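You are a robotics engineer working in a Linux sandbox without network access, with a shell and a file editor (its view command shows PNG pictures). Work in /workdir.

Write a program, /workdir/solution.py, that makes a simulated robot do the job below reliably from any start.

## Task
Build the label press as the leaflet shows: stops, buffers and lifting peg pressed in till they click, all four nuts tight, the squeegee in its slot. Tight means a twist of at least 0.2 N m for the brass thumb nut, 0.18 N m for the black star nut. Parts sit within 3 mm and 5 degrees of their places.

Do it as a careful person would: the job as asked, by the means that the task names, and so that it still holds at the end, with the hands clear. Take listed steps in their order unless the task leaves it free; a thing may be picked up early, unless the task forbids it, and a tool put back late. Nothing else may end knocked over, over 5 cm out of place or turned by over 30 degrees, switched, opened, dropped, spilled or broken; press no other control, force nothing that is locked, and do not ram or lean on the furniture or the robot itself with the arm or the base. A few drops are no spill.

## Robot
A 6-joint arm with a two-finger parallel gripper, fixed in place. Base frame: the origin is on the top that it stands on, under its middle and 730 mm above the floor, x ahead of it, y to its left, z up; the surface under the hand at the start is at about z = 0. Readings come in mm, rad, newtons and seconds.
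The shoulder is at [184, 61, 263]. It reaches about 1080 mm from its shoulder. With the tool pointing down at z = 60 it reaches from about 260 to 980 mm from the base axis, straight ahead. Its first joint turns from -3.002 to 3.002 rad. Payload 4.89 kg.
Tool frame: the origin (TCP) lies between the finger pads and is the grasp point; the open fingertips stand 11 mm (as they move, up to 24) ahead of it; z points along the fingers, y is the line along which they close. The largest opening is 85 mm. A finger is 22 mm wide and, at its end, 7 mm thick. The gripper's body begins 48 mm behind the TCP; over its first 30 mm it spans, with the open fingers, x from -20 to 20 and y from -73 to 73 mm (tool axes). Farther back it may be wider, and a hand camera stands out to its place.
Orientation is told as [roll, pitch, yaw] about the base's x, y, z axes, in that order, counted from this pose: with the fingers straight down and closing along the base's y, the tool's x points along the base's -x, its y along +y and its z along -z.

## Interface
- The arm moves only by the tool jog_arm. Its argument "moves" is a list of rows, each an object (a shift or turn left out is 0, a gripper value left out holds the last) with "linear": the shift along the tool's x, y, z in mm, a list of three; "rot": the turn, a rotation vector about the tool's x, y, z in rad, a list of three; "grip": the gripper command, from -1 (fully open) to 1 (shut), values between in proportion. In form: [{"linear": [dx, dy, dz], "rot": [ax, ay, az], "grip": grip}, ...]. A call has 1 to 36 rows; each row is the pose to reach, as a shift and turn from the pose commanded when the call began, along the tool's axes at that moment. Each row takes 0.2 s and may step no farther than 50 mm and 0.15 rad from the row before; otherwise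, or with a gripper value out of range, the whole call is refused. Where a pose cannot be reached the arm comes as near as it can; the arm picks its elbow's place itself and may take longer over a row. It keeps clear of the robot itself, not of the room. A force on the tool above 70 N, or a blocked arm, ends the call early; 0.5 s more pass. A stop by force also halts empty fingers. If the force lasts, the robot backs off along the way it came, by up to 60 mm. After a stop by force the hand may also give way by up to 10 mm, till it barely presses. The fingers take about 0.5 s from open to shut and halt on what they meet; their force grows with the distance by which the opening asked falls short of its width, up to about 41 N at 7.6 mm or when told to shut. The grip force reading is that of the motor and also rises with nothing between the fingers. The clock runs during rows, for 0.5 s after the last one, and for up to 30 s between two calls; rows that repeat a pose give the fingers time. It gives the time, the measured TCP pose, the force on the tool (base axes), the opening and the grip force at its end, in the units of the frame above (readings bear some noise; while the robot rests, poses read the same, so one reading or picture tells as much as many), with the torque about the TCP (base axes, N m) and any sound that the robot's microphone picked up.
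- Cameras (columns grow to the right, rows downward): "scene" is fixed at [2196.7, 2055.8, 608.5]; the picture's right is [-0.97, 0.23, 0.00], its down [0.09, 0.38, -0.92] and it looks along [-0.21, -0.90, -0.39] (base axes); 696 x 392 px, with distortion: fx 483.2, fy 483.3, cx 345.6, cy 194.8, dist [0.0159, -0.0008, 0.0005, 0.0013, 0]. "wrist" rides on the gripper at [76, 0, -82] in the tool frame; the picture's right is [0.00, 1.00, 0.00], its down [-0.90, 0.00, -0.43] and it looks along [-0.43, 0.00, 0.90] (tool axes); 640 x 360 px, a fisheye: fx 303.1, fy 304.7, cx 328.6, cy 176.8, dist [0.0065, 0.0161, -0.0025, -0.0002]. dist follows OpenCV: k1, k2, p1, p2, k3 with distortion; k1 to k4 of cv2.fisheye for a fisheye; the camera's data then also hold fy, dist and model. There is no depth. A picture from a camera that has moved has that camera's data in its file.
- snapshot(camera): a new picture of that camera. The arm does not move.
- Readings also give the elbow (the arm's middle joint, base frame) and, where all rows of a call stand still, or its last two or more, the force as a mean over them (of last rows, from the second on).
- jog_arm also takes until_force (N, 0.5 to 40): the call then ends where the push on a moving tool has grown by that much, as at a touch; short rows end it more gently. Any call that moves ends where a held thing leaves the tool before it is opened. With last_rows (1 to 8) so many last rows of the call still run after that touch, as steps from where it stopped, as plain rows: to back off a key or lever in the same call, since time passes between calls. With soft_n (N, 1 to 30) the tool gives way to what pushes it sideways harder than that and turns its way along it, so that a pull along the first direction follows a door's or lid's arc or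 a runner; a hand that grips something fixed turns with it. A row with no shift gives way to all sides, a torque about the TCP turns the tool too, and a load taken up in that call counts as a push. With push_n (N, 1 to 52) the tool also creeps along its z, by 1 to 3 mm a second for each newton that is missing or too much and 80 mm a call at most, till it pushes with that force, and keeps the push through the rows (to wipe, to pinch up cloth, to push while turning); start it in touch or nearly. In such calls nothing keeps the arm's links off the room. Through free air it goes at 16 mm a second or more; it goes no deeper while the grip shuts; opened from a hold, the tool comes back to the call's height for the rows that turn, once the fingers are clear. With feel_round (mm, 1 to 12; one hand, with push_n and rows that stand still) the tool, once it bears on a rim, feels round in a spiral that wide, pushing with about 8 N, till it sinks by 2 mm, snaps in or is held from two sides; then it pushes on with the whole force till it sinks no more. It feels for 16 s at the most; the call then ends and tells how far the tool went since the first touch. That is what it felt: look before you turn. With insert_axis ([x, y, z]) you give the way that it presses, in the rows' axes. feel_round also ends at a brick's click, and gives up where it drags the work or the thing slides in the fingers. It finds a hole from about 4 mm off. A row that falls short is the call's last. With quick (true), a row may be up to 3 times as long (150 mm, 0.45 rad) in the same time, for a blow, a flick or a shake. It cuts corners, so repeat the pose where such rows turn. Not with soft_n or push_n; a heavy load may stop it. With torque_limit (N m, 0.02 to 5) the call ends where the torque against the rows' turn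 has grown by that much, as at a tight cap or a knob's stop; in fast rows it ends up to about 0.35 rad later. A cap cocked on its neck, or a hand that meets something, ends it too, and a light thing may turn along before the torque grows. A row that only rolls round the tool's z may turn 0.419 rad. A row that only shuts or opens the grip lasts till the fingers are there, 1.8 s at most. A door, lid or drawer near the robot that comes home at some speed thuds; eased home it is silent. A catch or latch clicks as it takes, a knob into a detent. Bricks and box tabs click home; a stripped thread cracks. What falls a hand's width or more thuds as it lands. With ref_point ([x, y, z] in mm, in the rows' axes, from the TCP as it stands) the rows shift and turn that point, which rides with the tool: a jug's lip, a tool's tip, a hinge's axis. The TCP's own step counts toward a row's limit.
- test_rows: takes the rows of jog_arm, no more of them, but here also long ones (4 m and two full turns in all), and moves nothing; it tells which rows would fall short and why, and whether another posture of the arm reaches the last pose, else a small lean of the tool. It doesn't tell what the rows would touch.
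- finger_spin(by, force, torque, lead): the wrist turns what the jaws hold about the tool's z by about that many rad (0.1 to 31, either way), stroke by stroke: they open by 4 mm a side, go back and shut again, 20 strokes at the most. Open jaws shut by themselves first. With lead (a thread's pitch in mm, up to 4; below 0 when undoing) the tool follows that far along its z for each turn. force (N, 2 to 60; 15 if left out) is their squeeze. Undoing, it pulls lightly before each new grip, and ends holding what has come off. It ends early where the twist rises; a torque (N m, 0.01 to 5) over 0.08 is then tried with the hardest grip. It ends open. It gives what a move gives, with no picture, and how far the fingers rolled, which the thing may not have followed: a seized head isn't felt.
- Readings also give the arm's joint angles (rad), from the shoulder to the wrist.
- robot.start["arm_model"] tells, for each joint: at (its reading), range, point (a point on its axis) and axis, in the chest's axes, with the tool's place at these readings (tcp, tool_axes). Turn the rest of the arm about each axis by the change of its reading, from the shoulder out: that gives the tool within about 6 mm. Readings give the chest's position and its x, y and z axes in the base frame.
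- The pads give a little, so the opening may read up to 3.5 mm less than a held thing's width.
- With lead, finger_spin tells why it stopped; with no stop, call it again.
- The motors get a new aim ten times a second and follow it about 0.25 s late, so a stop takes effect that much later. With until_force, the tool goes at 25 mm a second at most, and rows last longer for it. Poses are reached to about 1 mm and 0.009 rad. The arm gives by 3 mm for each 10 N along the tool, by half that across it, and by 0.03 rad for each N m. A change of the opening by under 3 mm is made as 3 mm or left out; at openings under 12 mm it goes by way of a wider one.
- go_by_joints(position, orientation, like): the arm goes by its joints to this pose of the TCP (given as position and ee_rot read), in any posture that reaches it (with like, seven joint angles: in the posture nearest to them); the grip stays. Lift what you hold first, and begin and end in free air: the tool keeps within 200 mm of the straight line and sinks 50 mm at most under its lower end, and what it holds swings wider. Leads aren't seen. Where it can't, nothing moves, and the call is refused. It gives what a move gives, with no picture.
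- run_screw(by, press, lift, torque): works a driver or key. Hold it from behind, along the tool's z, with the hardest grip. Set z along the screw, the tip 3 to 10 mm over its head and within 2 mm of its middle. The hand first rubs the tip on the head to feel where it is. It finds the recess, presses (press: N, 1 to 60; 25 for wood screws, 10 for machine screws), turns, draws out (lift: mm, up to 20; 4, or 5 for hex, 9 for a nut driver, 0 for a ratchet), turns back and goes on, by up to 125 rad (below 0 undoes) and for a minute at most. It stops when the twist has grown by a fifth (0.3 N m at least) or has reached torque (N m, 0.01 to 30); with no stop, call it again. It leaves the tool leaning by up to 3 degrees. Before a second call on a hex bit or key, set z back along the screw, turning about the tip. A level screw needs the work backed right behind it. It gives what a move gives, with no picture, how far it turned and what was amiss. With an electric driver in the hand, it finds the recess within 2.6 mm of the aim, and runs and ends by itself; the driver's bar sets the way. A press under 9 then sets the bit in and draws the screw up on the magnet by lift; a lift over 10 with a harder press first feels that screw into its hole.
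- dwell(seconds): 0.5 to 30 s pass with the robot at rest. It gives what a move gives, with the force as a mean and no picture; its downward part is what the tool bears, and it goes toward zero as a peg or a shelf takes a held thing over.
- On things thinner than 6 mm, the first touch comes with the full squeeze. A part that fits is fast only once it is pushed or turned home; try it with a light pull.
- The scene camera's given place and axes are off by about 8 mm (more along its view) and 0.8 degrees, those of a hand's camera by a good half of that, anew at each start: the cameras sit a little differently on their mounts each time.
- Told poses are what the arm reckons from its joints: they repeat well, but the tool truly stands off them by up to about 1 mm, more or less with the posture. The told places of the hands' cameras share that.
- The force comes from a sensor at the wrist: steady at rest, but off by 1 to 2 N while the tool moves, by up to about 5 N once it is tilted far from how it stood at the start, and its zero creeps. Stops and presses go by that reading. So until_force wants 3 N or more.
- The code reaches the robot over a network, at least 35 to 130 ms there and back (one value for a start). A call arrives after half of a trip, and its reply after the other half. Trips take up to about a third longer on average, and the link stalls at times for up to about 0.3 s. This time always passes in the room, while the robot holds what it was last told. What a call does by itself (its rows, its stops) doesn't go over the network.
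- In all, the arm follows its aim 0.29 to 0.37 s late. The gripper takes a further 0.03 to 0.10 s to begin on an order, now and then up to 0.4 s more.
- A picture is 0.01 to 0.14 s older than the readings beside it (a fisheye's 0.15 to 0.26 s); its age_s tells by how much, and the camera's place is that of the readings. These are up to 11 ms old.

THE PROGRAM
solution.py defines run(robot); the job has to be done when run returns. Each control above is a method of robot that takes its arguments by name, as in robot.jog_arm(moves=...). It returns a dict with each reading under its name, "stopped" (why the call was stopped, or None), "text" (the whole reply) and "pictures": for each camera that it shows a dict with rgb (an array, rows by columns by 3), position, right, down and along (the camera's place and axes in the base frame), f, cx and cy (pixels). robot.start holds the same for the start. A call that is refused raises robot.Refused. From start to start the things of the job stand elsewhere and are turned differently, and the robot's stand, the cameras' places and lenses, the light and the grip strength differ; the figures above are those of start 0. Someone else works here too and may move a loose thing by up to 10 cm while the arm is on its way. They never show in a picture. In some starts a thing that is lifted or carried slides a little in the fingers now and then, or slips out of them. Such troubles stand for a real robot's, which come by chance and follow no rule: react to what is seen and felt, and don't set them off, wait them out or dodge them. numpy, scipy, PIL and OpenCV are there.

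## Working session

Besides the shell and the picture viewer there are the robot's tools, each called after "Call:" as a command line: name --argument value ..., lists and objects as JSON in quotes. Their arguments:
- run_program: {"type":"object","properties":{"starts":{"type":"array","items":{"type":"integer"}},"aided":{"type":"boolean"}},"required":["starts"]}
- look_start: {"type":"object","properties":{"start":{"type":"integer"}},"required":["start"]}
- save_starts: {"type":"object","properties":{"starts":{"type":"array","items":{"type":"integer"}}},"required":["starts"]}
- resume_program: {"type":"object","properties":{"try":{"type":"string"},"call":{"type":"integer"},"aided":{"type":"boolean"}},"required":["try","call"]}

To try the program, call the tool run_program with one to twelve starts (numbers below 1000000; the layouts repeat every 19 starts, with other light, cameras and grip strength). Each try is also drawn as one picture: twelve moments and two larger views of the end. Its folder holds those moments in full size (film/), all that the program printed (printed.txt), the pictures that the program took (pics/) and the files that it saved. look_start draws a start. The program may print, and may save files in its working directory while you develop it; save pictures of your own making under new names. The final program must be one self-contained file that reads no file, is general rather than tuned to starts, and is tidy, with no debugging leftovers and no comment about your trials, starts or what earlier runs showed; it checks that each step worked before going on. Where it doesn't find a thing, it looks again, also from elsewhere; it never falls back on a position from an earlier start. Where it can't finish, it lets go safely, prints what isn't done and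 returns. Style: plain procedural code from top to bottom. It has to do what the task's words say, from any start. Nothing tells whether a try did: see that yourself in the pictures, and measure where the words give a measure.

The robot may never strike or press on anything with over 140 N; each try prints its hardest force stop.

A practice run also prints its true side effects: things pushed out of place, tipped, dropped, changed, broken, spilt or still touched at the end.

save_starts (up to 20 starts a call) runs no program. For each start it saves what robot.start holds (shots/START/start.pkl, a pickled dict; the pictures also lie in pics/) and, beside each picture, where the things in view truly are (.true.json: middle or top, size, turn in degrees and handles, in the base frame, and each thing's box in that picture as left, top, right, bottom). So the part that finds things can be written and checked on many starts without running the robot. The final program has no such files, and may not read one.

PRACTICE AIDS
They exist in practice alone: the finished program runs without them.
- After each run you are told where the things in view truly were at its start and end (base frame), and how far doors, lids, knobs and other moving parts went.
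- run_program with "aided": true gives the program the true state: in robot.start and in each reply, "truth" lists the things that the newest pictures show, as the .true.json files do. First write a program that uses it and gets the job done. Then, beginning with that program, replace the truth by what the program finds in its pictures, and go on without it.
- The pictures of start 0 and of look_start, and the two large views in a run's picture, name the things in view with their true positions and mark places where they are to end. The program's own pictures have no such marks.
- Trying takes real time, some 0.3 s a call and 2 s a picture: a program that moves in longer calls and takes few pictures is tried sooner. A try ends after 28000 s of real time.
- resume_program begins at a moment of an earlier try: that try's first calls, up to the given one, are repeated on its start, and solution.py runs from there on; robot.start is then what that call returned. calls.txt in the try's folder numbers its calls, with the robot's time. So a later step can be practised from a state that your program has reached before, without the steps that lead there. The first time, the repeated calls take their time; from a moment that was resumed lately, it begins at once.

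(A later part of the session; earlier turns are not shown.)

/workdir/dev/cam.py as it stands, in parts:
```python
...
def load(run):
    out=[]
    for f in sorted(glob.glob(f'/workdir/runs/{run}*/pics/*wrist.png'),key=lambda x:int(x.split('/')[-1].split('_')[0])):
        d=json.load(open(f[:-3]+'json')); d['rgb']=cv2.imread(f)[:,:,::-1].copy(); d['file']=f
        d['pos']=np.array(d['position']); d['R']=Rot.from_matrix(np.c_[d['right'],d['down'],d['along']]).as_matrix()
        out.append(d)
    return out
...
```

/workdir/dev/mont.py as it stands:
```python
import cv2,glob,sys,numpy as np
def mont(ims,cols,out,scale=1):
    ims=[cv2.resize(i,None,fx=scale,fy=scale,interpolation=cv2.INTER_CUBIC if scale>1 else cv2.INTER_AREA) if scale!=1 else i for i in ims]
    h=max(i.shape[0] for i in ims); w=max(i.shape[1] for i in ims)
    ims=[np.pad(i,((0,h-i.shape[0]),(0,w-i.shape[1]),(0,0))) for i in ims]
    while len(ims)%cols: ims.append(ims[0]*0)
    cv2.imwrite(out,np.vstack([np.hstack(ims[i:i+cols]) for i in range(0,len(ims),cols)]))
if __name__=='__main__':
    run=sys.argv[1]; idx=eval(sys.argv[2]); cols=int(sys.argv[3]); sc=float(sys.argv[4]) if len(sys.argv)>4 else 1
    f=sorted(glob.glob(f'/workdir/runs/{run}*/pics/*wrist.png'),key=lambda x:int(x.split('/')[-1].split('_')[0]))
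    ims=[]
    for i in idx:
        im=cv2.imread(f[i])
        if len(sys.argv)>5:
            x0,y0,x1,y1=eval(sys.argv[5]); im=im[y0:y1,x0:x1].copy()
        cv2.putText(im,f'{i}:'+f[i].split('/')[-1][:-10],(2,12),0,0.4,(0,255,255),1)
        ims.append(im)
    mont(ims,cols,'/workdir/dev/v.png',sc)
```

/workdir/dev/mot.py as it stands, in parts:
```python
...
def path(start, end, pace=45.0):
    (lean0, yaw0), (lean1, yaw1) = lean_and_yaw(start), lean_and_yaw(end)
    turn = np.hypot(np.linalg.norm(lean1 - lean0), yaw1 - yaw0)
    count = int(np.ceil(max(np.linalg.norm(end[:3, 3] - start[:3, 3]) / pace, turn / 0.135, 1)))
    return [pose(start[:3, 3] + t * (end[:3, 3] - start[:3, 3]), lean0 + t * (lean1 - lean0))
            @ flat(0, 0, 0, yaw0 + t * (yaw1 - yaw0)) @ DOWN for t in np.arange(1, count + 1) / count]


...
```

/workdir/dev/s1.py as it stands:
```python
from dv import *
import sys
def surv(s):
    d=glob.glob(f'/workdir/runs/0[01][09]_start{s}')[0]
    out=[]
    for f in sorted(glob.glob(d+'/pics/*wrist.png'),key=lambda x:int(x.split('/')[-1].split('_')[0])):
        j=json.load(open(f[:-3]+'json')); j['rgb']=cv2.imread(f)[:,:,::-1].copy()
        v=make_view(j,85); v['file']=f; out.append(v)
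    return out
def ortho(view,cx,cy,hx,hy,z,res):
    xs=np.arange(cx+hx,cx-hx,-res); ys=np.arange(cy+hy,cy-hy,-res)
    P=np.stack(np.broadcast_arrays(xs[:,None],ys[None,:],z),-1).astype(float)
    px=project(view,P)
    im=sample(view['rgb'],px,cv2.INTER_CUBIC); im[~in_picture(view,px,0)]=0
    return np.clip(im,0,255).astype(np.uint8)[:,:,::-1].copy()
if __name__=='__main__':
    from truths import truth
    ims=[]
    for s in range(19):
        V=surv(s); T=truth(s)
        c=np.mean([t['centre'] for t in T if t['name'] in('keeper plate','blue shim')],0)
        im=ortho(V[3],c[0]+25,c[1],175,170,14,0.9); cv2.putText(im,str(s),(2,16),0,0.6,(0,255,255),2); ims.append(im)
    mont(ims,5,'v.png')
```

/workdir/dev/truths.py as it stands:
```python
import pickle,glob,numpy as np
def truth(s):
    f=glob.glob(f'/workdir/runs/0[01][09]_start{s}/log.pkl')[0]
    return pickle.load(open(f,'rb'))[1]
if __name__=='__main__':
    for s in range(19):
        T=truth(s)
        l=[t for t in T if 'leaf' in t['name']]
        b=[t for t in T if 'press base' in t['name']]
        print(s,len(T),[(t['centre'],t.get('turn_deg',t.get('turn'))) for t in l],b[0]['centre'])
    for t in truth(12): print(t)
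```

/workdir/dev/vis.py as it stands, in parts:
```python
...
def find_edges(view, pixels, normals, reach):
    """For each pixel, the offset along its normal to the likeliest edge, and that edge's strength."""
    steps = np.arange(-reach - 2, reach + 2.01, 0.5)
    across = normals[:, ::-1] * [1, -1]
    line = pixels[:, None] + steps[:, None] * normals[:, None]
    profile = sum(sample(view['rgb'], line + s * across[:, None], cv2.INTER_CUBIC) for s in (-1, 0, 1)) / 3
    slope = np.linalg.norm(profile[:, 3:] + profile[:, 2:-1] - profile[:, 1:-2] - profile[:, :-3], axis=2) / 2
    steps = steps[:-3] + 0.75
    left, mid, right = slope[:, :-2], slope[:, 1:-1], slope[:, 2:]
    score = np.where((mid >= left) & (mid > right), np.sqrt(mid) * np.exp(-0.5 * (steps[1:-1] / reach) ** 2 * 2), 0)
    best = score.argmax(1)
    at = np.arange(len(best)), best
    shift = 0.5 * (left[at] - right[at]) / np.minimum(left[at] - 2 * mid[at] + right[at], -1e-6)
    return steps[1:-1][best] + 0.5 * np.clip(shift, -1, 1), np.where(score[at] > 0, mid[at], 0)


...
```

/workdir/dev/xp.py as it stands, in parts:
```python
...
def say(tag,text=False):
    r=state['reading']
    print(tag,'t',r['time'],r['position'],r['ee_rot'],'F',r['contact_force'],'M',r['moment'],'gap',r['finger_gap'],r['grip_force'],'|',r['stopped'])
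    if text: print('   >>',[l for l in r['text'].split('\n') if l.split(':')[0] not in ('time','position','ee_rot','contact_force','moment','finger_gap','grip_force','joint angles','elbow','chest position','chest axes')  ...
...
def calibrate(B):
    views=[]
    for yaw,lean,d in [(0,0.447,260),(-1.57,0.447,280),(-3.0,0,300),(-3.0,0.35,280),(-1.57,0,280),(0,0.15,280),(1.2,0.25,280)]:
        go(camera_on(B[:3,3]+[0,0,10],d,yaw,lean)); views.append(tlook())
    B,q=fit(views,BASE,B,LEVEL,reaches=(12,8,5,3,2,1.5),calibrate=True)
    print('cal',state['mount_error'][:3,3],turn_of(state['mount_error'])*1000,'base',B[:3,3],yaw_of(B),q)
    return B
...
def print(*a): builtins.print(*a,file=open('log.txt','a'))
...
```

View /workdir/dev/v.png

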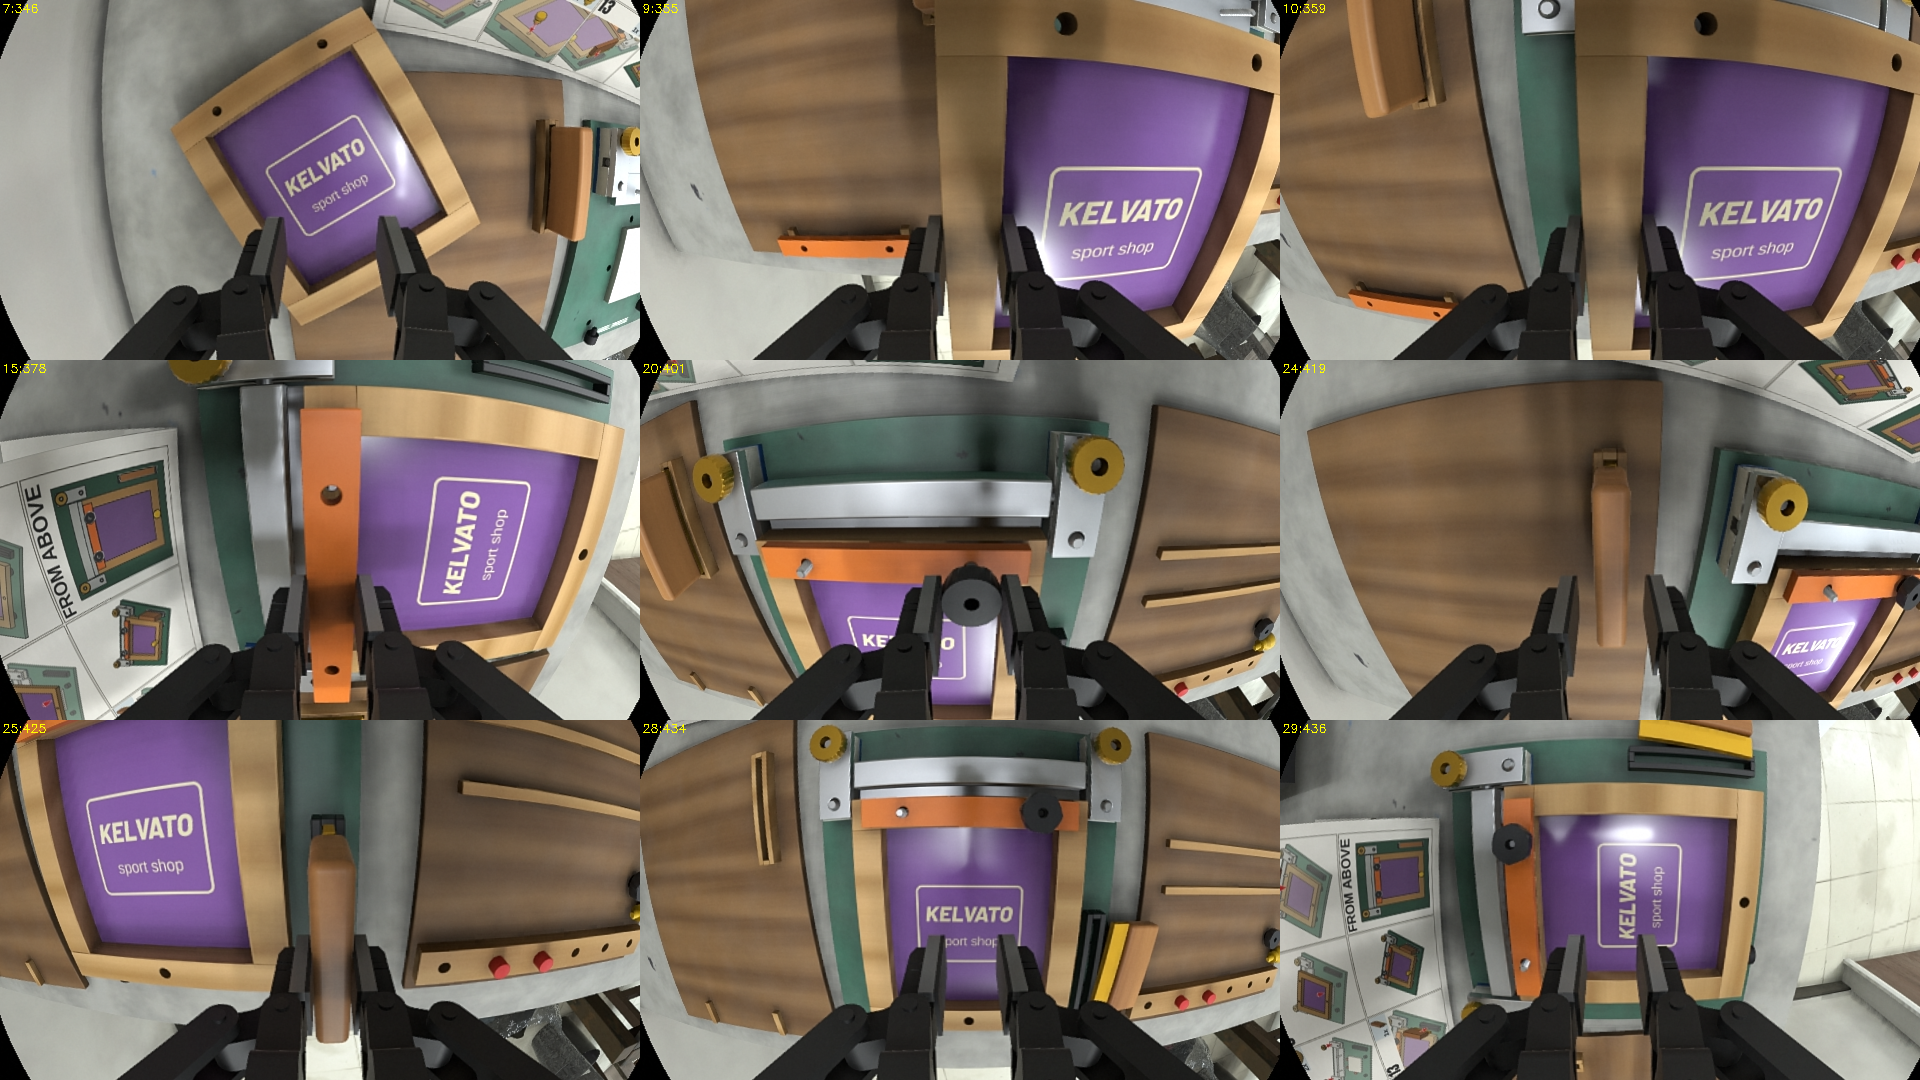

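```bash
cd /workdir/dev; cat > s3.py <<'E'
from s1 import *
ims=[]
for s in (0,2,3,5,6,8,9,13,16):
    V=surv(s); im=V[11]['rgb'].astype(np.uint8)[:,:,::-1].copy(); cv2.putText(im,str(s),(2,16),0,0.6,(0,255,255),2); ims.append(im)
mont(ims,3,'v.png')
print(V[11]['told'],V[11]['tool'])
E
python3 s3.py
```

```text
[[   0.04   -0.82   -0.56  437.7 ]
 [  -1.     -0.03   -0.02 -420.2 ]
 [  -0.      0.56   -0.83  447.7 ]
 [   0.      0.      0.      1.  ]] [[   0.99    0.04   -0.15  350.03]
 [   0.04   -1.     -0.   -423.42]
 [  -0.15   -0.     -0.99  378.76]
 [   0.      0.      0.      1.  ]]
```

View /workdir/dev/v.png

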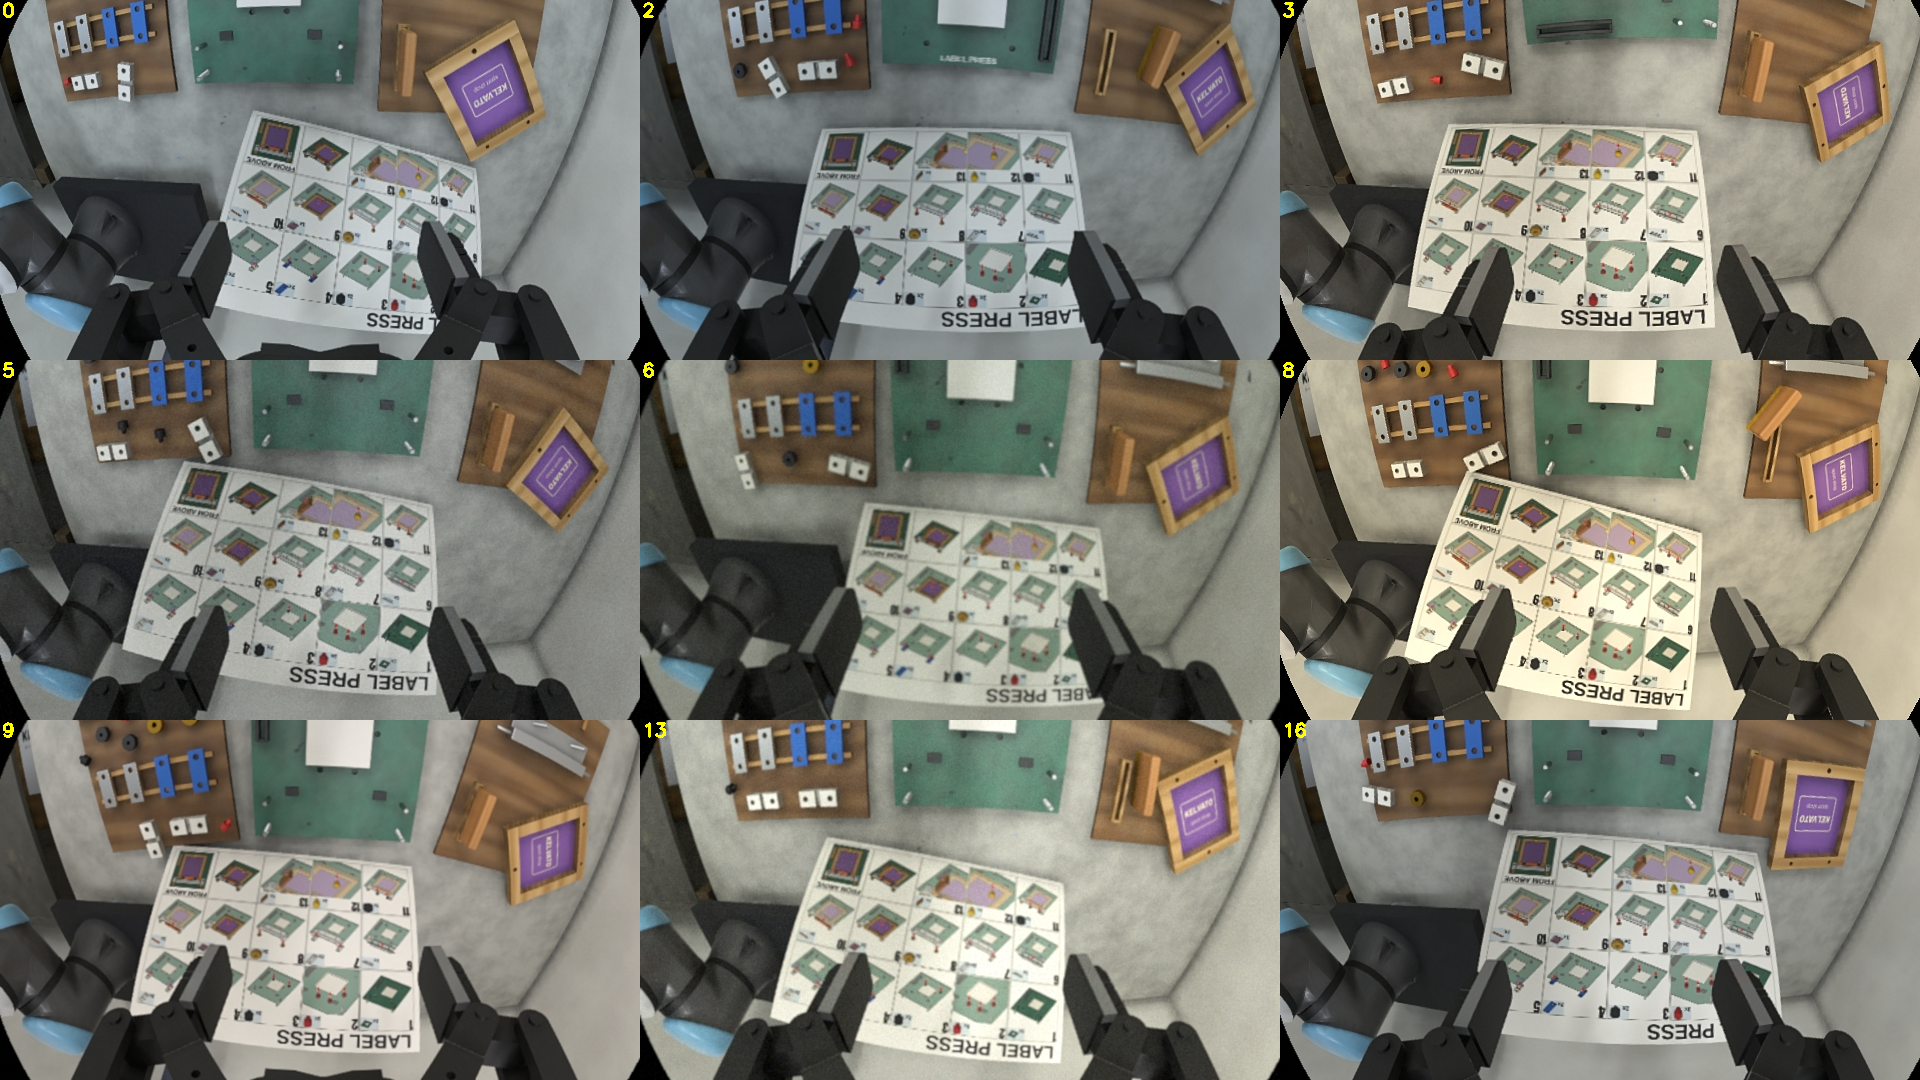

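```bash
mkdir -p /workdir/src && cd /workdir/src && cat > a_geo.py <<'E'
"""Build the label press with one arm, guided by the wrist camera and the force sensor.

Lengths are in mm, angles in rad, poses are 4 x 4 matrices in the robot's base frame. Things are found by their
colour and outline, measured by fitting their edges, and gripped in a way that leaves the hand and the arm clear
both where a part is taken and where it goes.
"""
import itertools

import cv2
import numpy as np
from scipy.spatial.transform import Rotation

X, Y, Z = np.eye(3)
state = {'mount_error': np.eye(4), 'white': np.ones(3)}


# ---------------------------------------------------------------- poses

def pose(position=(0, 0, 0), turn=(0, 0, 0)):
    """A pose from a position and a rotation vector."""
    T = np.eye(4)
    T[:3, :3] = cv2.Rodrigues(np.array(turn, float))[0]
    T[:3, 3] = position
    return T


def flat(x, y, z, yaw=0.0):
    return pose((x, y, z), (0, 0, yaw))


def shifted(T, shift):
    return pose(shift) @ T


def inv(T):
    U = np.eye(4)
    U[:3, :3] = T[:3, :3].T
    U[:3, 3] = -T[:3, :3].T @ T[:3, 3]
    return U


def apply(T, points):
    return np.asarray(points, float) @ T[:3, :3].T + T[:3, 3]


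def turn_of(T):
    return Rotation.from_matrix(T[:3, :3]).as_rotvec()


def yaw_of(T):
    return float(np.arctan2(T[1, 0], T[0, 0]))


def wrap(angle):
    return (angle + np.pi) % (2 * np.pi) - np.pi


def size(v):
    return np.linalg.norm(v, axis=-1)


def unit(v):
    return v / (size(v)[..., None] + 1e-12)


def swing(a, b):
    """The shortest turn that takes the direction a to the direction b."""
    axis = np.cross(a, b)
    return unit(axis) * np.arctan2(size(axis), a @ b)


def grid(*axes):
    return np.stack(np.meshgrid(*axes, indexing='ij'), -1).reshape(-1, len(axes)).astype(float)


# ---------------------------------------------------------------- shapes: lists of (sort, pose, half sizes)

def box(x0, x1, y0, y1, z0, z1):
    return 'box', pose(((x0 + x1) / 2, (y0 + y1) / 2, (z0 + z1) / 2)), np.abs([x1 - x0, y1 - y0, z1 - z0]) / 2


def rod(x, y, z0, z1, radius, sort='rod'):
    return sort, pose((x, y, (z0 + z1) / 2)), np.array([radius, radius, (z1 - z0) / 2])


def hole(x, y, z0, z1, radius):
    return rod(x, y, z0, z1, radius, 'hole')


def moved(shape, T):
    return [(sort, T @ place, half) for sort, place, half in shape]


def solids(shape):
    return [solid for solid in shape if solid[0] != 'hole']


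def unpack(shape):
    sorts, places, halves = zip(*shape)
    places = np.array(places)
    return np.array(sorts) != 'box', places[:, None, :3, 3], places[:, :3, :3], np.array(halves)[:, None]


def distance(shape, points):
    """The distance of each point from the shape, below zero inside it."""
    if not solids(shape):
        return np.full(len(points), 1e3)
    is_round, middles, axes, halves = unpack(solids(shape))
    p = np.abs((points - middles) @ axes)
    p[is_round, :, 0] = np.hypot(p[is_round, :, 0], p[is_round, :, 1])
    p[is_round, :, 1] = 0
    p -= halves
    return (size(np.maximum(p, 0)) + np.minimum(p.max(-1), 0)).min(0)


def near(shape, point, reach):
    """The solids of a shape that may come within reach of a point."""
    return [solid for solid in solids(shape) if size(solid[1][:3, 3] - point) - size(solid[2]) < reach]


def blocked(shape, points, eye, grow=0.0):
    """For each solid and point, whether the solid lies between the point and the eye."""
    is_round, middles, axes, halves = unpack(shape)
    start, step = (points - middles) @ axes, (eye - points) @ axes + 1e-9
    a, b = (-halves - grow - start) / step, (halves + grow - start) / step
    enter, leave = np.minimum(a, b).max(-1), np.maximum(a, b).min(-1)
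    p, q = start[is_round, :, :2], step[is_round, :, :2]
    qq, pq = (q * q).sum(-1), (p * q).sum(-1)
    root = np.sqrt(np.maximum(pq * pq - qq * ((p * p).sum(-1) - (halves[is_round, :, 0] + grow) ** 2), 0))
    enter[is_round] = np.maximum(enter[is_round], (-pq - root) / qq)
    leave[is_round] = np.minimum(leave[is_round], (-pq + root) / qq)
    return (enter < leave) & (leave > 0) & (enter < 1)


def hull(solid):
    """The corners of a box, or points round the two rims of a rod."""
    sort, place, half = solid
    if sort == 'box':
        return apply(place, grid((-1, 1), (-1, 1), (-1, 1)) * half)
    angle, end = grid(np.arange(16) * np.pi / 8, (-1, 1)).T
    return apply(place, np.c_[np.cos(angle), np.sin(angle), end] * half)


def corners(shape):
    return np.concatenate([hull(solid) for solid in solids(shape)])


def skin(shape, pitch):
    """Points on the faces of a shape's boxes."""
    points = []
    for _, place, half in shape:
        cloud = grid(*(np.linspace(-1, 1, int(np.ceil(2 * h / pitch)) + 1) for h in half))
        points.append(apply(place, cloud[np.abs(cloud).max(1) == 1] * half))
    return np.concatenate(points)


def fingertip(gap):
    """How far the fingertips stand ahead of the TCP at an opening."""
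    return float(np.interp(gap, [0, 17, 30, 43, 64, 85], [24.0, 24.1, 23.5, 21.9, 18.0, 11.0]))


def finger_shape(gap):
    """The two fingers in the tool's frame: first their ends, then the links behind them."""
    tip, h = fingertip(gap), gap / 2
    links = ((11, h, h + 7.5, 40, 0), (9, h + 4, h + 14, 60, 18), (14, h + 2, h + 27, 65, 34),
             (19, h - 8, h + 32, 70, 44))
    return [box(-half, half, side * inner, side * outer, tip - back, tip - front)
            for half, inner, outer, back, front in links for side in (-1, 1)]


HAND_BODY = [box(-21, 21, -73, 73, -80, -46), box(-39, 39, -45, 45, -145, -76), box(39, 96, -25, 25, -125, -68)]
E
cat > c_eye.py <<'E'
from b_kinds import *
# ---------------------------------------------------------------- camera

MOUNT = pose((76.5, 0, -82.5), (0, -0.4467, 0)) @ flat(0, 0, 0, np.pi / 2)


def make_view(picture, tool_pose, gap):
    told = np.eye(4)
    told[:3, :3] = Rotation.from_matrix(np.c_[picture['right'], picture['down'], picture['along']]).as_matrix()
    told[:3, 3] = picture['position']
    return {'rgb': picture['rgb'].astype(np.float32), 'told': told, 'tool': tool_pose,
            'fingers': moved(finger_shape(gap) + HAND_BODY[:1], tool_pose),
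            'lens': (picture['f'], picture['fy'], picture['cx'], picture['cy'], picture['dist'])}


def camera(view):
    return view['told'] @ state['mount_error']


def bend(k, angle):
    square = angle * angle
    return 1 + square * (k[0] + square * (k[1] + square * (k[2] + square * k[3])))


def to_pixels(view, q):
    """The pixels of points given in the camera's frame."""
    fx, fy, cx, cy, k = view['lens']
    r = np.hypot(q[..., 0], q[..., 1]) + 1e-9
    angle = np.arctan2(r, q[..., 2])
    scale = angle * bend(k, angle) / r
    return np.stack([fx * scale * q[..., 0] + cx, fy * scale * q[..., 1] + cy], -1)


def project(view, points):
    return to_pixels(view, apply(inv(camera(view)), points))


def sight_lines(view, pixels):
    fx, fy, cx, cy, k = view['lens']
    x, y = (pixels[..., 0] - cx) / fx, (pixels[..., 1] - cy) / fy
    angle = r = np.hypot(x, y) + 1e-9
    for _ in range(6):
        angle = r / bend(k, angle)
    return np.stack([np.sin(angle) * x / r, np.sin(angle) * y / r, np.cos(angle)], -1) @ camera(view)[:3, :3].T


def on_level(view, pixels, z):
    """The points at height z that these pixels show."""
    eye, lines = camera(view)[:3, 3], sight_lines(view, np.asarray(pixels, float))
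    return eye + lines * (z - eye[2]) / np.minimum(lines[..., 2:], -1e-3)


def sample(image, pixels, how=cv2.INTER_LINEAR):
    return cv2.remap(image, pixels.astype(np.float32), None, how, borderMode=cv2.BORDER_REPLICATE)


def in_picture(view, pixels):
    rows, columns = view['rgb'].shape[:2]
    u, v = pixels[..., 0], pixels[..., 1]
    return (u > 4) & (u < columns - 5) & (v > 4) & (v < rows - 5) & (size(pixels - view['lens'][2:4]) < 320)


# ---------------------------------------------------------------- measuring by edges

def solid_edges(solid, eye, pitch):
    """Points along a solid's edges, each with the edge's direction and the normals of the two faces at it."""
    sort, place, half = solid
    eye = apply(inv(place), eye)

    def along(length):
        count = int(np.clip(2 * length / pitch, 2, 40))
        return (2 * np.arange(1, count + 1) / (count + 1) - 1) * length

    rows = []
    if sort == 'box':
        for a, b, c in ((X, Y, Z), (Y, Z, X), (Z, X, Y)):
            t, i, j = grid(along(half @ a), (-1, 1), (-1, 1)).T[..., None]
            rows.append((t * a + (i * b + j * c) * half, a + 0 * t, i * b, j * c))
    else:
        count = int(np.clip(2 * np.pi * half[0] / pitch, 20, 48))
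        angle, end = grid(np.arange(count) * 2 * np.pi / count, (-1, 1)).T[..., None]
        out = np.cos(angle) * X + np.sin(angle) * Y
        rows.append(((out + end * Z) * half, np.cross(Z, out), end * Z, out if sort == 'rod' else end * Z))
        if sort == 'rod' and size(eye[:2]) > 2 * half[0]:
            toward, cosine = unit(eye * (1, 1, 0)), half[0] / size(eye[:2])
            t, side = grid(along(half[2]), (-1, 1)).T[..., None]
            out = cosine * toward + side * np.sqrt(1 - cosine ** 2) * np.cross(Z, toward)
            rows.append((out * half + t * Z, Z + 0 * t, out + 0.2 * toward, out - 0.2 * toward))
    points, ways, first, second = (np.concatenate(column) for column in zip(*rows))
    toward = unit(eye - points)
    faces = np.sort([(first * toward).sum(1), (second * toward).sum(1)], 0)
    keep = (faces[1] > 0) & ((faces[0] < 0) | (faces[0] > 0.08))
    return apply(place, points[keep]), ways[keep] @ place[:3, :3].T


def visible_edges(view, shape, T, others=()):
    """The points on a shape's edges that a view shows, their pixels, and the edges' normals in the picture."""
    eye = camera(view)[:3, 3]
    shape = moved(shape, T)
    rows = [solid_edges(solid, eye, size(eye - T[:3, 3]) / 90) for solid in shape]
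    points, ways = (np.concatenate(column) for column in zip(*rows))
    owner = np.repeat(np.arange(len(shape)), [len(row[0]) for row in rows])
    pixels = project(view, points)
    steps = project(view, points + 0.5 * ways) - pixels
    keep = in_picture(view, pixels) & (size(steps) > 0.12)
    points, pixels, steps, owner = points[keep], pixels[keep], steps[keep], owner[keep]
    is_hole = np.array([solid[0] == 'hole' for solid in shape])
    toward = unit(eye - points)
    covers = blocked(shape, points + 1.5 * toward * is_hole[owner, None], eye, 0.3)
    covers[owner, np.arange(len(owner))] = False
    keep = ~covers[~is_hole].any(0) & ~blocked(view['fingers'], points, eye, 1.2).any(0)
    if others:
        keep &= ~blocked(solids(others), points + 2.5 * toward, eye, 0.6).any(0)
    return apply(inv(T), points[keep]), pixels[keep], unit(steps[keep, ::-1] * (1, -1))


def find_edges(view, pixels, normals, reach):
    """For each pixel, the offset along its normal to the likeliest edge, and that edge's strength."""
    steps = np.arange(-reach - 2, reach + 2.01, 0.5)
    across = normals[:, None, ::-1] * (1, -1)
    line = pixels[:, None] + steps[:, None] * normals[:, None]
    profile = sum(sample(view['rgb'], line + side * across, cv2.INTER_CUBIC) for side in (-1, 0, 1)) / 3
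    slope = size(profile[:, 3:] + profile[:, 2:-1] - profile[:, 1:-2] - profile[:, :-3]) / 2
    steps = steps[1:-4] + 0.75
    left, middle, right = slope[:, :-2], slope[:, 1:-1], slope[:, 2:]
    score = np.where((middle >= left) & (middle > right), np.sqrt(middle) * np.exp(-(steps / reach) ** 2), 0)
    at = np.arange(len(score)), score.argmax(1)
    between = 0.5 * (left[at] - right[at]) / np.minimum(left[at] - 2 * middle[at] + right[at], -1e-6)
    return steps[at[1]] + 0.5 * np.clip(between, -1, 1), np.where(score[at] > 0, middle[at], 0)


def fit(views, shape, T, slack, others=(), reaches=(4, 2.5, 1.5), calibrate=False):
    """Move a shape till its edges lie on those in the views; gives its pose and the share of edges found.

    The slack tells how far it may shift along and turn about each of its own axes. With calibrate, the camera's
    seat on its mount is corrected too."""
    first, stiffness = T, 1 / np.square(np.r_[slack, [10] * 3 + [0.015] * 3 if calibrate else [1e-6] * 6])
    for reach in reaches:
        rows, misses, count = [], [], 0
        for view in views:
            points, pixels, normals = visible_edges(view, shape, T, others)
            if len(points) == 0:
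                continue
            miss, strength = find_edges(view, pixels, normals, reach)
            seen = inv(camera(view)) @ T
            q = apply(seen, points)
            pull = np.stack([((to_pixels(view, q + 0.01 * e) - pixels) * normals).sum(1) * 100 for e in (X, Y, Z)], 1)
            own = pull @ seen[:3, :3]
            rows.append(np.c_[own, np.cross(points, own), -pull, -np.cross(q, pull)][strength > 7])
            misses.append(miss[strength > 7])
            count += len(points)
        if count < 12:
            return first, 0.0
        J, miss = np.concatenate(rows), np.concatenate(misses)
        gone = inv(first) @ T
        gone, step = np.r_[gone[:3, 3], turn_of(gone), np.zeros(6)], np.zeros(12)
        for width in (0.8, 0.6, 0.45, 0.3, 0.25, 0.25):
            weighted = J.T / (1 + ((miss - J @ step) / (width * reach)) ** 2) ** 2
            step = np.linalg.solve(weighted @ J + np.diag(stiffness), weighted @ miss - stiffness * gone)
        T = T @ pose(step[:3], step[3:6])
        if calibrate:
            state['mount_error'] = state['mount_error'] @ pose(step[6:9], step[9:])
    return T, float((np.abs(miss - J @ step) < 0.8).sum() / count)
E
cat > b_kinds.py <<'E'
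from a_geo import *
# ---------------------------------------------------------------- the things of the job

DECK = 14.0
PEG_HOLES = [(-28, -25), (-28, 25), (30, -53), (104, -60), (104, 60)]
RACK_HOLES = [(120, 44 * k - 110) for k in range(6)]
SIDES = (-1, 1)


def plate(thickness):
    return [box(-33, 33, -13, 13, 0, thickness)] + [hole(22 * k, 0, 0, thickness, 4.65) for k in SIDES]


def nut(radius, bore):
    return [rod(0, 0, 6, 16, radius), rod(0, 0, 0, 6, 7), hole(0, 0, 0, 16, bore)]


def trough(x0, x1, y0, y1, z0, z1, wall):
    return [box(x0, x1, y0, y0 + wall, z0, z1), box(x0, x1, y1 - wall, y1, z0, z1),
            box(x0, x0 + wall, y0 + wall, y1 - wall, z0, z1), box(x1 - wall, x1, y0 + wall, y1 - wall, z0, z1)]


SHAPES = {
    'base': [box(-135, 135, -125, 125, 2, DECK), box(-20, 75, -45, 45, DECK, 24)]
    + trough(14.3, 112.3, 98, 116, DECK, 28, 5) + [hole(x, y, 4, DECK, 4.05) for x, y in PEG_HOLES]
    + [solid for k in SIDES for solid in (box(-68, -53.5, 54.7 * k, 75.3 * k, DECK, 18),
                                          rod(-117, 101 * k, DECK, 52, 3.8), rod(-73, 101 * k, DECK, 44.5, 3.8))],
    'fittings board': [box(-150, 150, -135, 135, 0, 9), box(105, 135, -130, 130, 9, 21),
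                       box(-51, -43, -115, 115, 9, 17), box(-7, 1, -115, 115, 9, 17)]
    + [hole(x, y, 9, 21, 4.75) for x, y in RACK_HOLES],
    'screen board': [box(-170, 170, -135, 135, 0, 9)] + trough(-130, -29, 96, 113.5, 9, 23.6, 5)
    + [box(134, 166, 56 * k, 64 * k, 9, 17) for k in SIDES],
    'leaflet': moved([box(-3, 0, -210, 210, 0, 297)], pose(turn=(0, -0.468, 0))),
    'stop': [rod(0, 0, 0, 11, 7), rod(0, 0, -9, 0, 3.8)],
    'buffer': [rod(0, 0, 0, 13, 9), rod(0, 0, -9, 0, 3.8)],
    'lifting peg': [rod(0, 0, 12, 24, 11), rod(0, 0, 0, 12, 7.7), rod(0, 0, -10, 0, 3.8)],
    'shim': plate(5),
    'keeper': plate(8),
    'block': [box(4.5 * k, 33 * k, -13, 13, 0, 14.6) for k in SIDES] + [box(-4.5, 4.5, -13, 13, 0, 5.5)]
    + [hole(22 * k, 0, 0, 14.6, 4.65) for k in SIDES],
    'hinge bar': [box(-10, 10, -85, 85, 0, 20), box(10, 45, -85, 85, 0, 8)] + [rod(31, 45 * k, 8, 44, 3) for k in SIDES]
    + moved([rod(0, 10, -111, -85, 4), rod(0, 10, 85, 111, 4)], pose(turn=(np.pi / 2, 0, 0))),
    'thumb nut': nut(12.8, 4.15),
    'star nut': nut(12.4, 3.15),
    'screen': trough(-95, 95, -85, 85, 0, 18, 22) + [hole(-84, 45 * k, 0, 18, 3.6) for k in SIDES]
    + [hole(84, 0, 0, 18, 4.1)],
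    'strip': [box(-10, 10, -75, 75, 0, 8)] + [hole(0, 45 * k, 0, 8, 3.55) for k in SIDES],
    'squeegee': [box(-45, 45, -8, 8, 18, 58), box(-45, 45, -2.5, 2.5, 0, 18)],
}
E
cat > ../dev/d2.py <<'E'
import sys; sys.path.insert(0,'/workdir/src'); sys.path.insert(0,'/workdir/dev')
from c_eye import *
import json,glob,pickle
from mont import mont
from truths import truth
from scipy.spatial import cKDTree
np.set_printoptions(precision=2,suppress=True,linewidth=200)
def loadrun(d,gaps=None):
    out=[]
    for i,f in enumerate(sorted(glob.glob(d+'/pics/*wrist.png'),key=lambda x:int(x.split('/')[-1].split('_')[0]))):
        j=json.load(open(f[:-3]+'json')); j['rgb']=cv2.imread(f)[:,:,::-1].copy()
        v=make_view(j,np.eye(4),85); v=make_view(j,v['told']@inv(MOUNT),(gaps or {}).get(i,85)); v['file']=f; out.append(v)
    return out
def surv(s): return loadrun(glob.glob(f'/workdir/runs/0[01][09]_start{s}')[0])
def rundir(n): return glob.glob(f'/workdir/runs/{n}*')[0]
NAME={'base':'press base','shim':'blue shim','keeper':'keeper plate','block':'white bearing block','stop':'red lay stop','buffer':'black buffer','lifting peg':'yellow lifting peg','thumb nut':'brass thumb nut','star nut':'black star nut','hinge bar':'hinge bar','screen':'label screen','strip':'orange clamp strip','squeegee':'small squeegee','fittings board':'fittings board','screen board':'screen board','leaflet':'press leaflet'}
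KIND={v:k for k,v in NAME.items()}
def middle(kind):
    c=corners(SHAPES[kind]); m=(c.min(0)+c.max(0))/2
    if kind=='leaflet': m=np.array([-96,0,133.])
    if kind=='base': m[2]=26
    return m
def tpose(t):
    k=KIND[t['name']]; return flat(*t['centre'],np.radians(t['yaw']-90))@pose(-middle(k))
LEVEL=[20,20,0.01,1e-4,1e-4,0.2]
def overlay(view,items,scale=3,crop=None,others=(),pad=15):
    im=cv2.resize(np.clip(view['rgb'],0,255).astype(np.uint8)[:,:,::-1],None,fx=scale,fy=scale,interpolation=cv2.INTER_CUBIC).copy()
    allp=[np.zeros((0,2))]
    for shape,T in items:
        p,px,n=visible_edges(view,shape,T,others); allp.append(px)
        for q in px: cv2.circle(im,(int(round((q[0]+.5)*scale-.5)),int(round((q[1]+.5)*scale-.5))),1 if scale>2 else 0,(0,255,0) if scale>2 else (255,0,255),-1)
    if crop:
        a=np.concatenate(allp)
        if len(a)==0: return im[:10,:10]
        x0,y0=np.maximum(a.min(0)-pad,0).astype(int); x1,y1=(a.max(0)+pad).astype(int)
        im=im[y0*scale:y1*scale,x0*scale:x1*scale]
    return im
def cal(s):
    f=f'/workdir/dev/cal_{s}.pkl'
    try: B,state['mount_error']=pickle.load(open(f,'rb'))
    except FileNotFoundError:
        V=surv(s); state['mount_error']=np.eye(4)
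        B=tpose([t for t in truth(s) if t['name']=='press base'][0])
        B,q=fit([V[i] for i in (8,9,10,12,13,14,15)],SHAPES['base'],B,LEVEL,reaches=(14,10,7,5,3,2,1.5),calibrate=True)
        print(s,'cal',state['mount_error'][:3,3],turn_of(state['mount_error'])*1000,B[:3,3],round(q,2))
        pickle.dump((B,state['mount_error']),open(f,'wb'))
    return B
def fitdims(sets,make,reaches=(3,2,1.5,1.5),prior=3.0,show=True,**kw):
    """sets: list of (views,T,mount_error,others); make(**dims)->shape. poses are level-fitted alongside."""
    names=list(kw); x=np.array(list(kw.values()),float); x0=x.copy(); n0=len(x); sets=[list(s) for s in sets]
    mk=lambda x:make(**dict(zip(names,x)))
    for reach in reaches:
        J=[];r=[]; shape=mk(x); pert=[mk(x+0.02*np.eye(n0)[k]) for k in range(n0)]
        for si,(views,T,me,others) in enumerate(sets):
            state['mount_error']=me
            for v in views:
                p,px,n=visible_edges(v,shape,T,others)
                if len(p)==0: continue
                d,s=find_edges(v,px,n,reach); ok=s>6; p,px,n,d=p[ok],px[ok],n[ok],d[ok]
                if len(p)==0: continue
                eye=apply(inv(T),camera(v)[:3,3]); pitch=size(eye)/90
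                allp=lambda sh:[solid_edges(so,eye,pitch)[0] for so in sh]
                A=allp(shape); idx=cKDTree(np.concatenate(A)).query(p)[1]
                Jv=np.zeros((len(p),n0+3*len(sets)))
                for k in range(n0):
                    B=np.concatenate([b if len(b)==len(a) and (len(a)==0 or abs(a-b).max()<0.1) else a for a,b in zip(A,allp(pert[k]))])
                    Jv[:,k]=((project(v,apply(T,B[idx]))-px)*n).sum(1)/0.02
                for k,D in enumerate([flat(.02,0,0),flat(0,.02,0),flat(0,0,0,.0002)]): Jv[:,n0+3*si+k]=((project(v,apply(T@D,p))-px)*n).sum(1)/0.02
                J.append(Jv); r.append(d)
        J=np.concatenate(J); r=np.concatenate(r); dx=np.zeros(J.shape[1]); gone=np.r_[x-x0,np.zeros(3*len(sets))]
        for it in range(6):
            e=r-J@dx; w=1/(1+(e/(0.25*reach))**2)
            H=(J*w[:,None]).T@J+np.eye(len(dx))/prior**2
            dx=np.linalg.solve(H,(J*w[:,None]).T@r-gone/prior**2)
        x=x+dx[:n0]
        for si,s in enumerate(sets): a=dx[n0+3*si:]; s[1]=s[1]@flat(a[0],a[1],0,a[2]/100)
    sd=np.sqrt(np.diag(np.linalg.inv(H)))*0.5
    print('n',len(r),'med',np.median(abs(e)).round(3),' '.join(f'{a}={b:.2f}({c:.2f})' for a,b,c in zip(names,x,sd)))
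    return mk(x),sets
E
cd ../dev; time python3 -c "
from d2 import *
print(MOUNT)
for s in range(19): cal(s)"
```

```text
[[  0.    -0.9   -0.43  76.5 ]
 [  1.     0.     0.     0.  ]
 [  0.    -0.43   0.9  -82.5 ]
 [  0.     0.     0.     1.  ]]
0 cal [  2.87   1.95 -12.28] [-2.2  -3.52  0.49] [ 443.12 -339.26    0.  ] 0.88
1 cal [ 3.34 -1.94  5.2 ] [-1.62  4.38 -7.08] [ 441.82 -389.17   -0.  ] 0.82
2 cal [3.4  0.54 4.5 ] [ -5.47  -6.64 -11.77] [ 465.74 -426.56   -0.  ] 0.85
3 cal [-1.88 -5.71  2.64] [-0.94 -4.13  4.43] [ 505.64 -432.37   -0.  ] 0.88
4 cal [ 4.97 -0.81  0.51] [-1.    1.7  -5.41] [ 441.97 -438.88   -0.  ] 0.85
5 cal [-0.7  -4.97 -0.85] [  7.12   5.68 -11.13] [ 442.68 -439.38    0.  ] 0.86
6 cal [2.58 1.07 3.23] [-6.12 -4.14  2.06] [ 391.58 -438.73   -0.  ] 0.77
7 cal [-0.97  2.   -4.46] [ 5.39  9.87 -3.79] [ 442.08 -439.05   -0.  ] 0.84
8 cal [-1.22  1.24 -4.36] [ 0.72 -2.04  8.79] [ 390.91 -438.26   -0.  ] 0.88
9 cal [  1.82   0.5  -11.9 ] [-0.92  3.5  -2.75] [ 391.63 -437.71   -0.  ] 0.85
10 cal [ 1.11  0.42 -2.83] [ -3.15   5.07 -12.63] [ 441.33 -438.8    -0.  ] 0.8
11 cal [ 3.45  1.86 -4.83] [ 0.35  9.4  -4.  ] [ 442.26 -338.93   -0.  ] 0.89
12 cal [  1.72  -1.86 -10.93] [-0.99  8.8  -0.88] [ 442.48 -439.      0.  ] 0.87
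13 cal [-0.23 -2.12 -7.36] [  0.14   2.87 -17.79] [ 443.21 -439.49   -0.  ] 0.83
14 cal [3.91 0.95 0.9 ] [-4.83 -0.1   2.21] [ 442.46 -438.74    0.  ] 0.86
15 cal [-1.22  0.67 -1.09] [3.68 4.95 4.2 ] [ 441.16 -339.46   -0.  ] 0.82
16 cal [-1.76 -2.96 -0.8 ] [-1.51  3.55 -5.57] [ 441.63 -438.96   -0.  ] 0.87
17 cal [ 2.43  0.49 -9.29] [ -0.78  -2.98 -11.13] [ 392.23 -389.2    -0.  ] 0.78
18 cal [3.71 3.68 4.76] [  7.56   7.29 -13.84] [ 440.66 -339.9    -0.  ] 0.84
real	0m14.006s
user	0m13.267s
sys	0m0.551s
```

```bash
cd /workdir/dev; cat > m1.py <<'E'
from d2 import *
def base(W=135,H=125,p0=-20,p1=75,pw=45,pt=24,s0=14.3,s1=112.3,t0=98,t1=116,st=28,wall=5,ew=3,a=-28,av=25,b=30,bv=-53,c=104,cv=60,hr=4.05,q0=-68,q1=-53.5,r0=54.7,r1=75.3,qt=18,su=-117,du=-73,sv=101,sr=3.8,dr=3.8,stp=52,dtp=44.5,z0=2):
    return [box(-W,W,-H,H,z0,DECK),box(p0,p1,-pw,pw,DECK,pt)]+[box(s0,s1,t0,t0+wall,DECK,st),box(s0,s1,t1-wall,t1,DECK,st),box(s0,s0+ew,t0+wall,t1-wall,DECK,st),box(s1-ew,s1,t0+wall,t1-wall,DECK,st)]+[hole(x,y,4,DECK,hr) for x,y in [(a,-av),(a,av),(b,bv),(c,-cv),(c,cv)]]+[s for k in SIDES for s in(box(q0,q1,r0*k,r1*k,DECK,qt),rod(su,sv*k,DECK,stp,sr),rod(du,sv*k,DECK,dtp,dr))]
if __name__=='__main__':
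    import inspect
    kw={k:p.default for k,p in inspect.signature(base).parameters.items()}
    sets=[]
    for s in (0,3,7,8,11,12,14,16):
        B=cal(s); V=surv(s); sets.append(([V[i] for i in (8,9,10,12,13,14,15)],B,state['mount_error'],()))
    sh,sets=fitdims(sets,base,reaches=(2,1.5,1.5),**kw)
    V=loadrun(rundir('005_start0')); B=cal(0)
    ims=[overlay(v,[(sh,B)],1) for v in V]
    mont(ims,5,'v.png',0.6)
E
time python3 m1.py
```

```text
n 32491 med 0.221 W=135.08(0.01) H=125.07(0.01) p0=-19.85(0.02) p1=75.03(0.02) pw=44.96(0.01) pt=23.91(0.04) s0=14.09(0.03) s1=111.91(0.06) t0=97.92(0.02) t1=115.49(0.03) st=28.51(0.04) wall=4.95(0.02) ew=4.04(0.06) a=-27.96(0.02) av=25.04(0.02) b=30.06(0.03) bv=-53.05(0.03) c=104.09(0.02) cv=60.03(0.02) hr=4.06(0.01) q0=-68.57(0.03) q1=-53.61(0.03) r0=54.58(0.03) r1=75.56(0.03) qt=16.67(0.08) su=-117.08(0.03) du=-72.79(0.02) sv=100.96(0.02) sr=3.71(0.01) dr=3.15(0.01) stp=50.64(0.05) dtp=45.06(0.05) z0=2.92(1.29)
real	0m17.890s
user	0m18.323s
sys	0m0.244s
```

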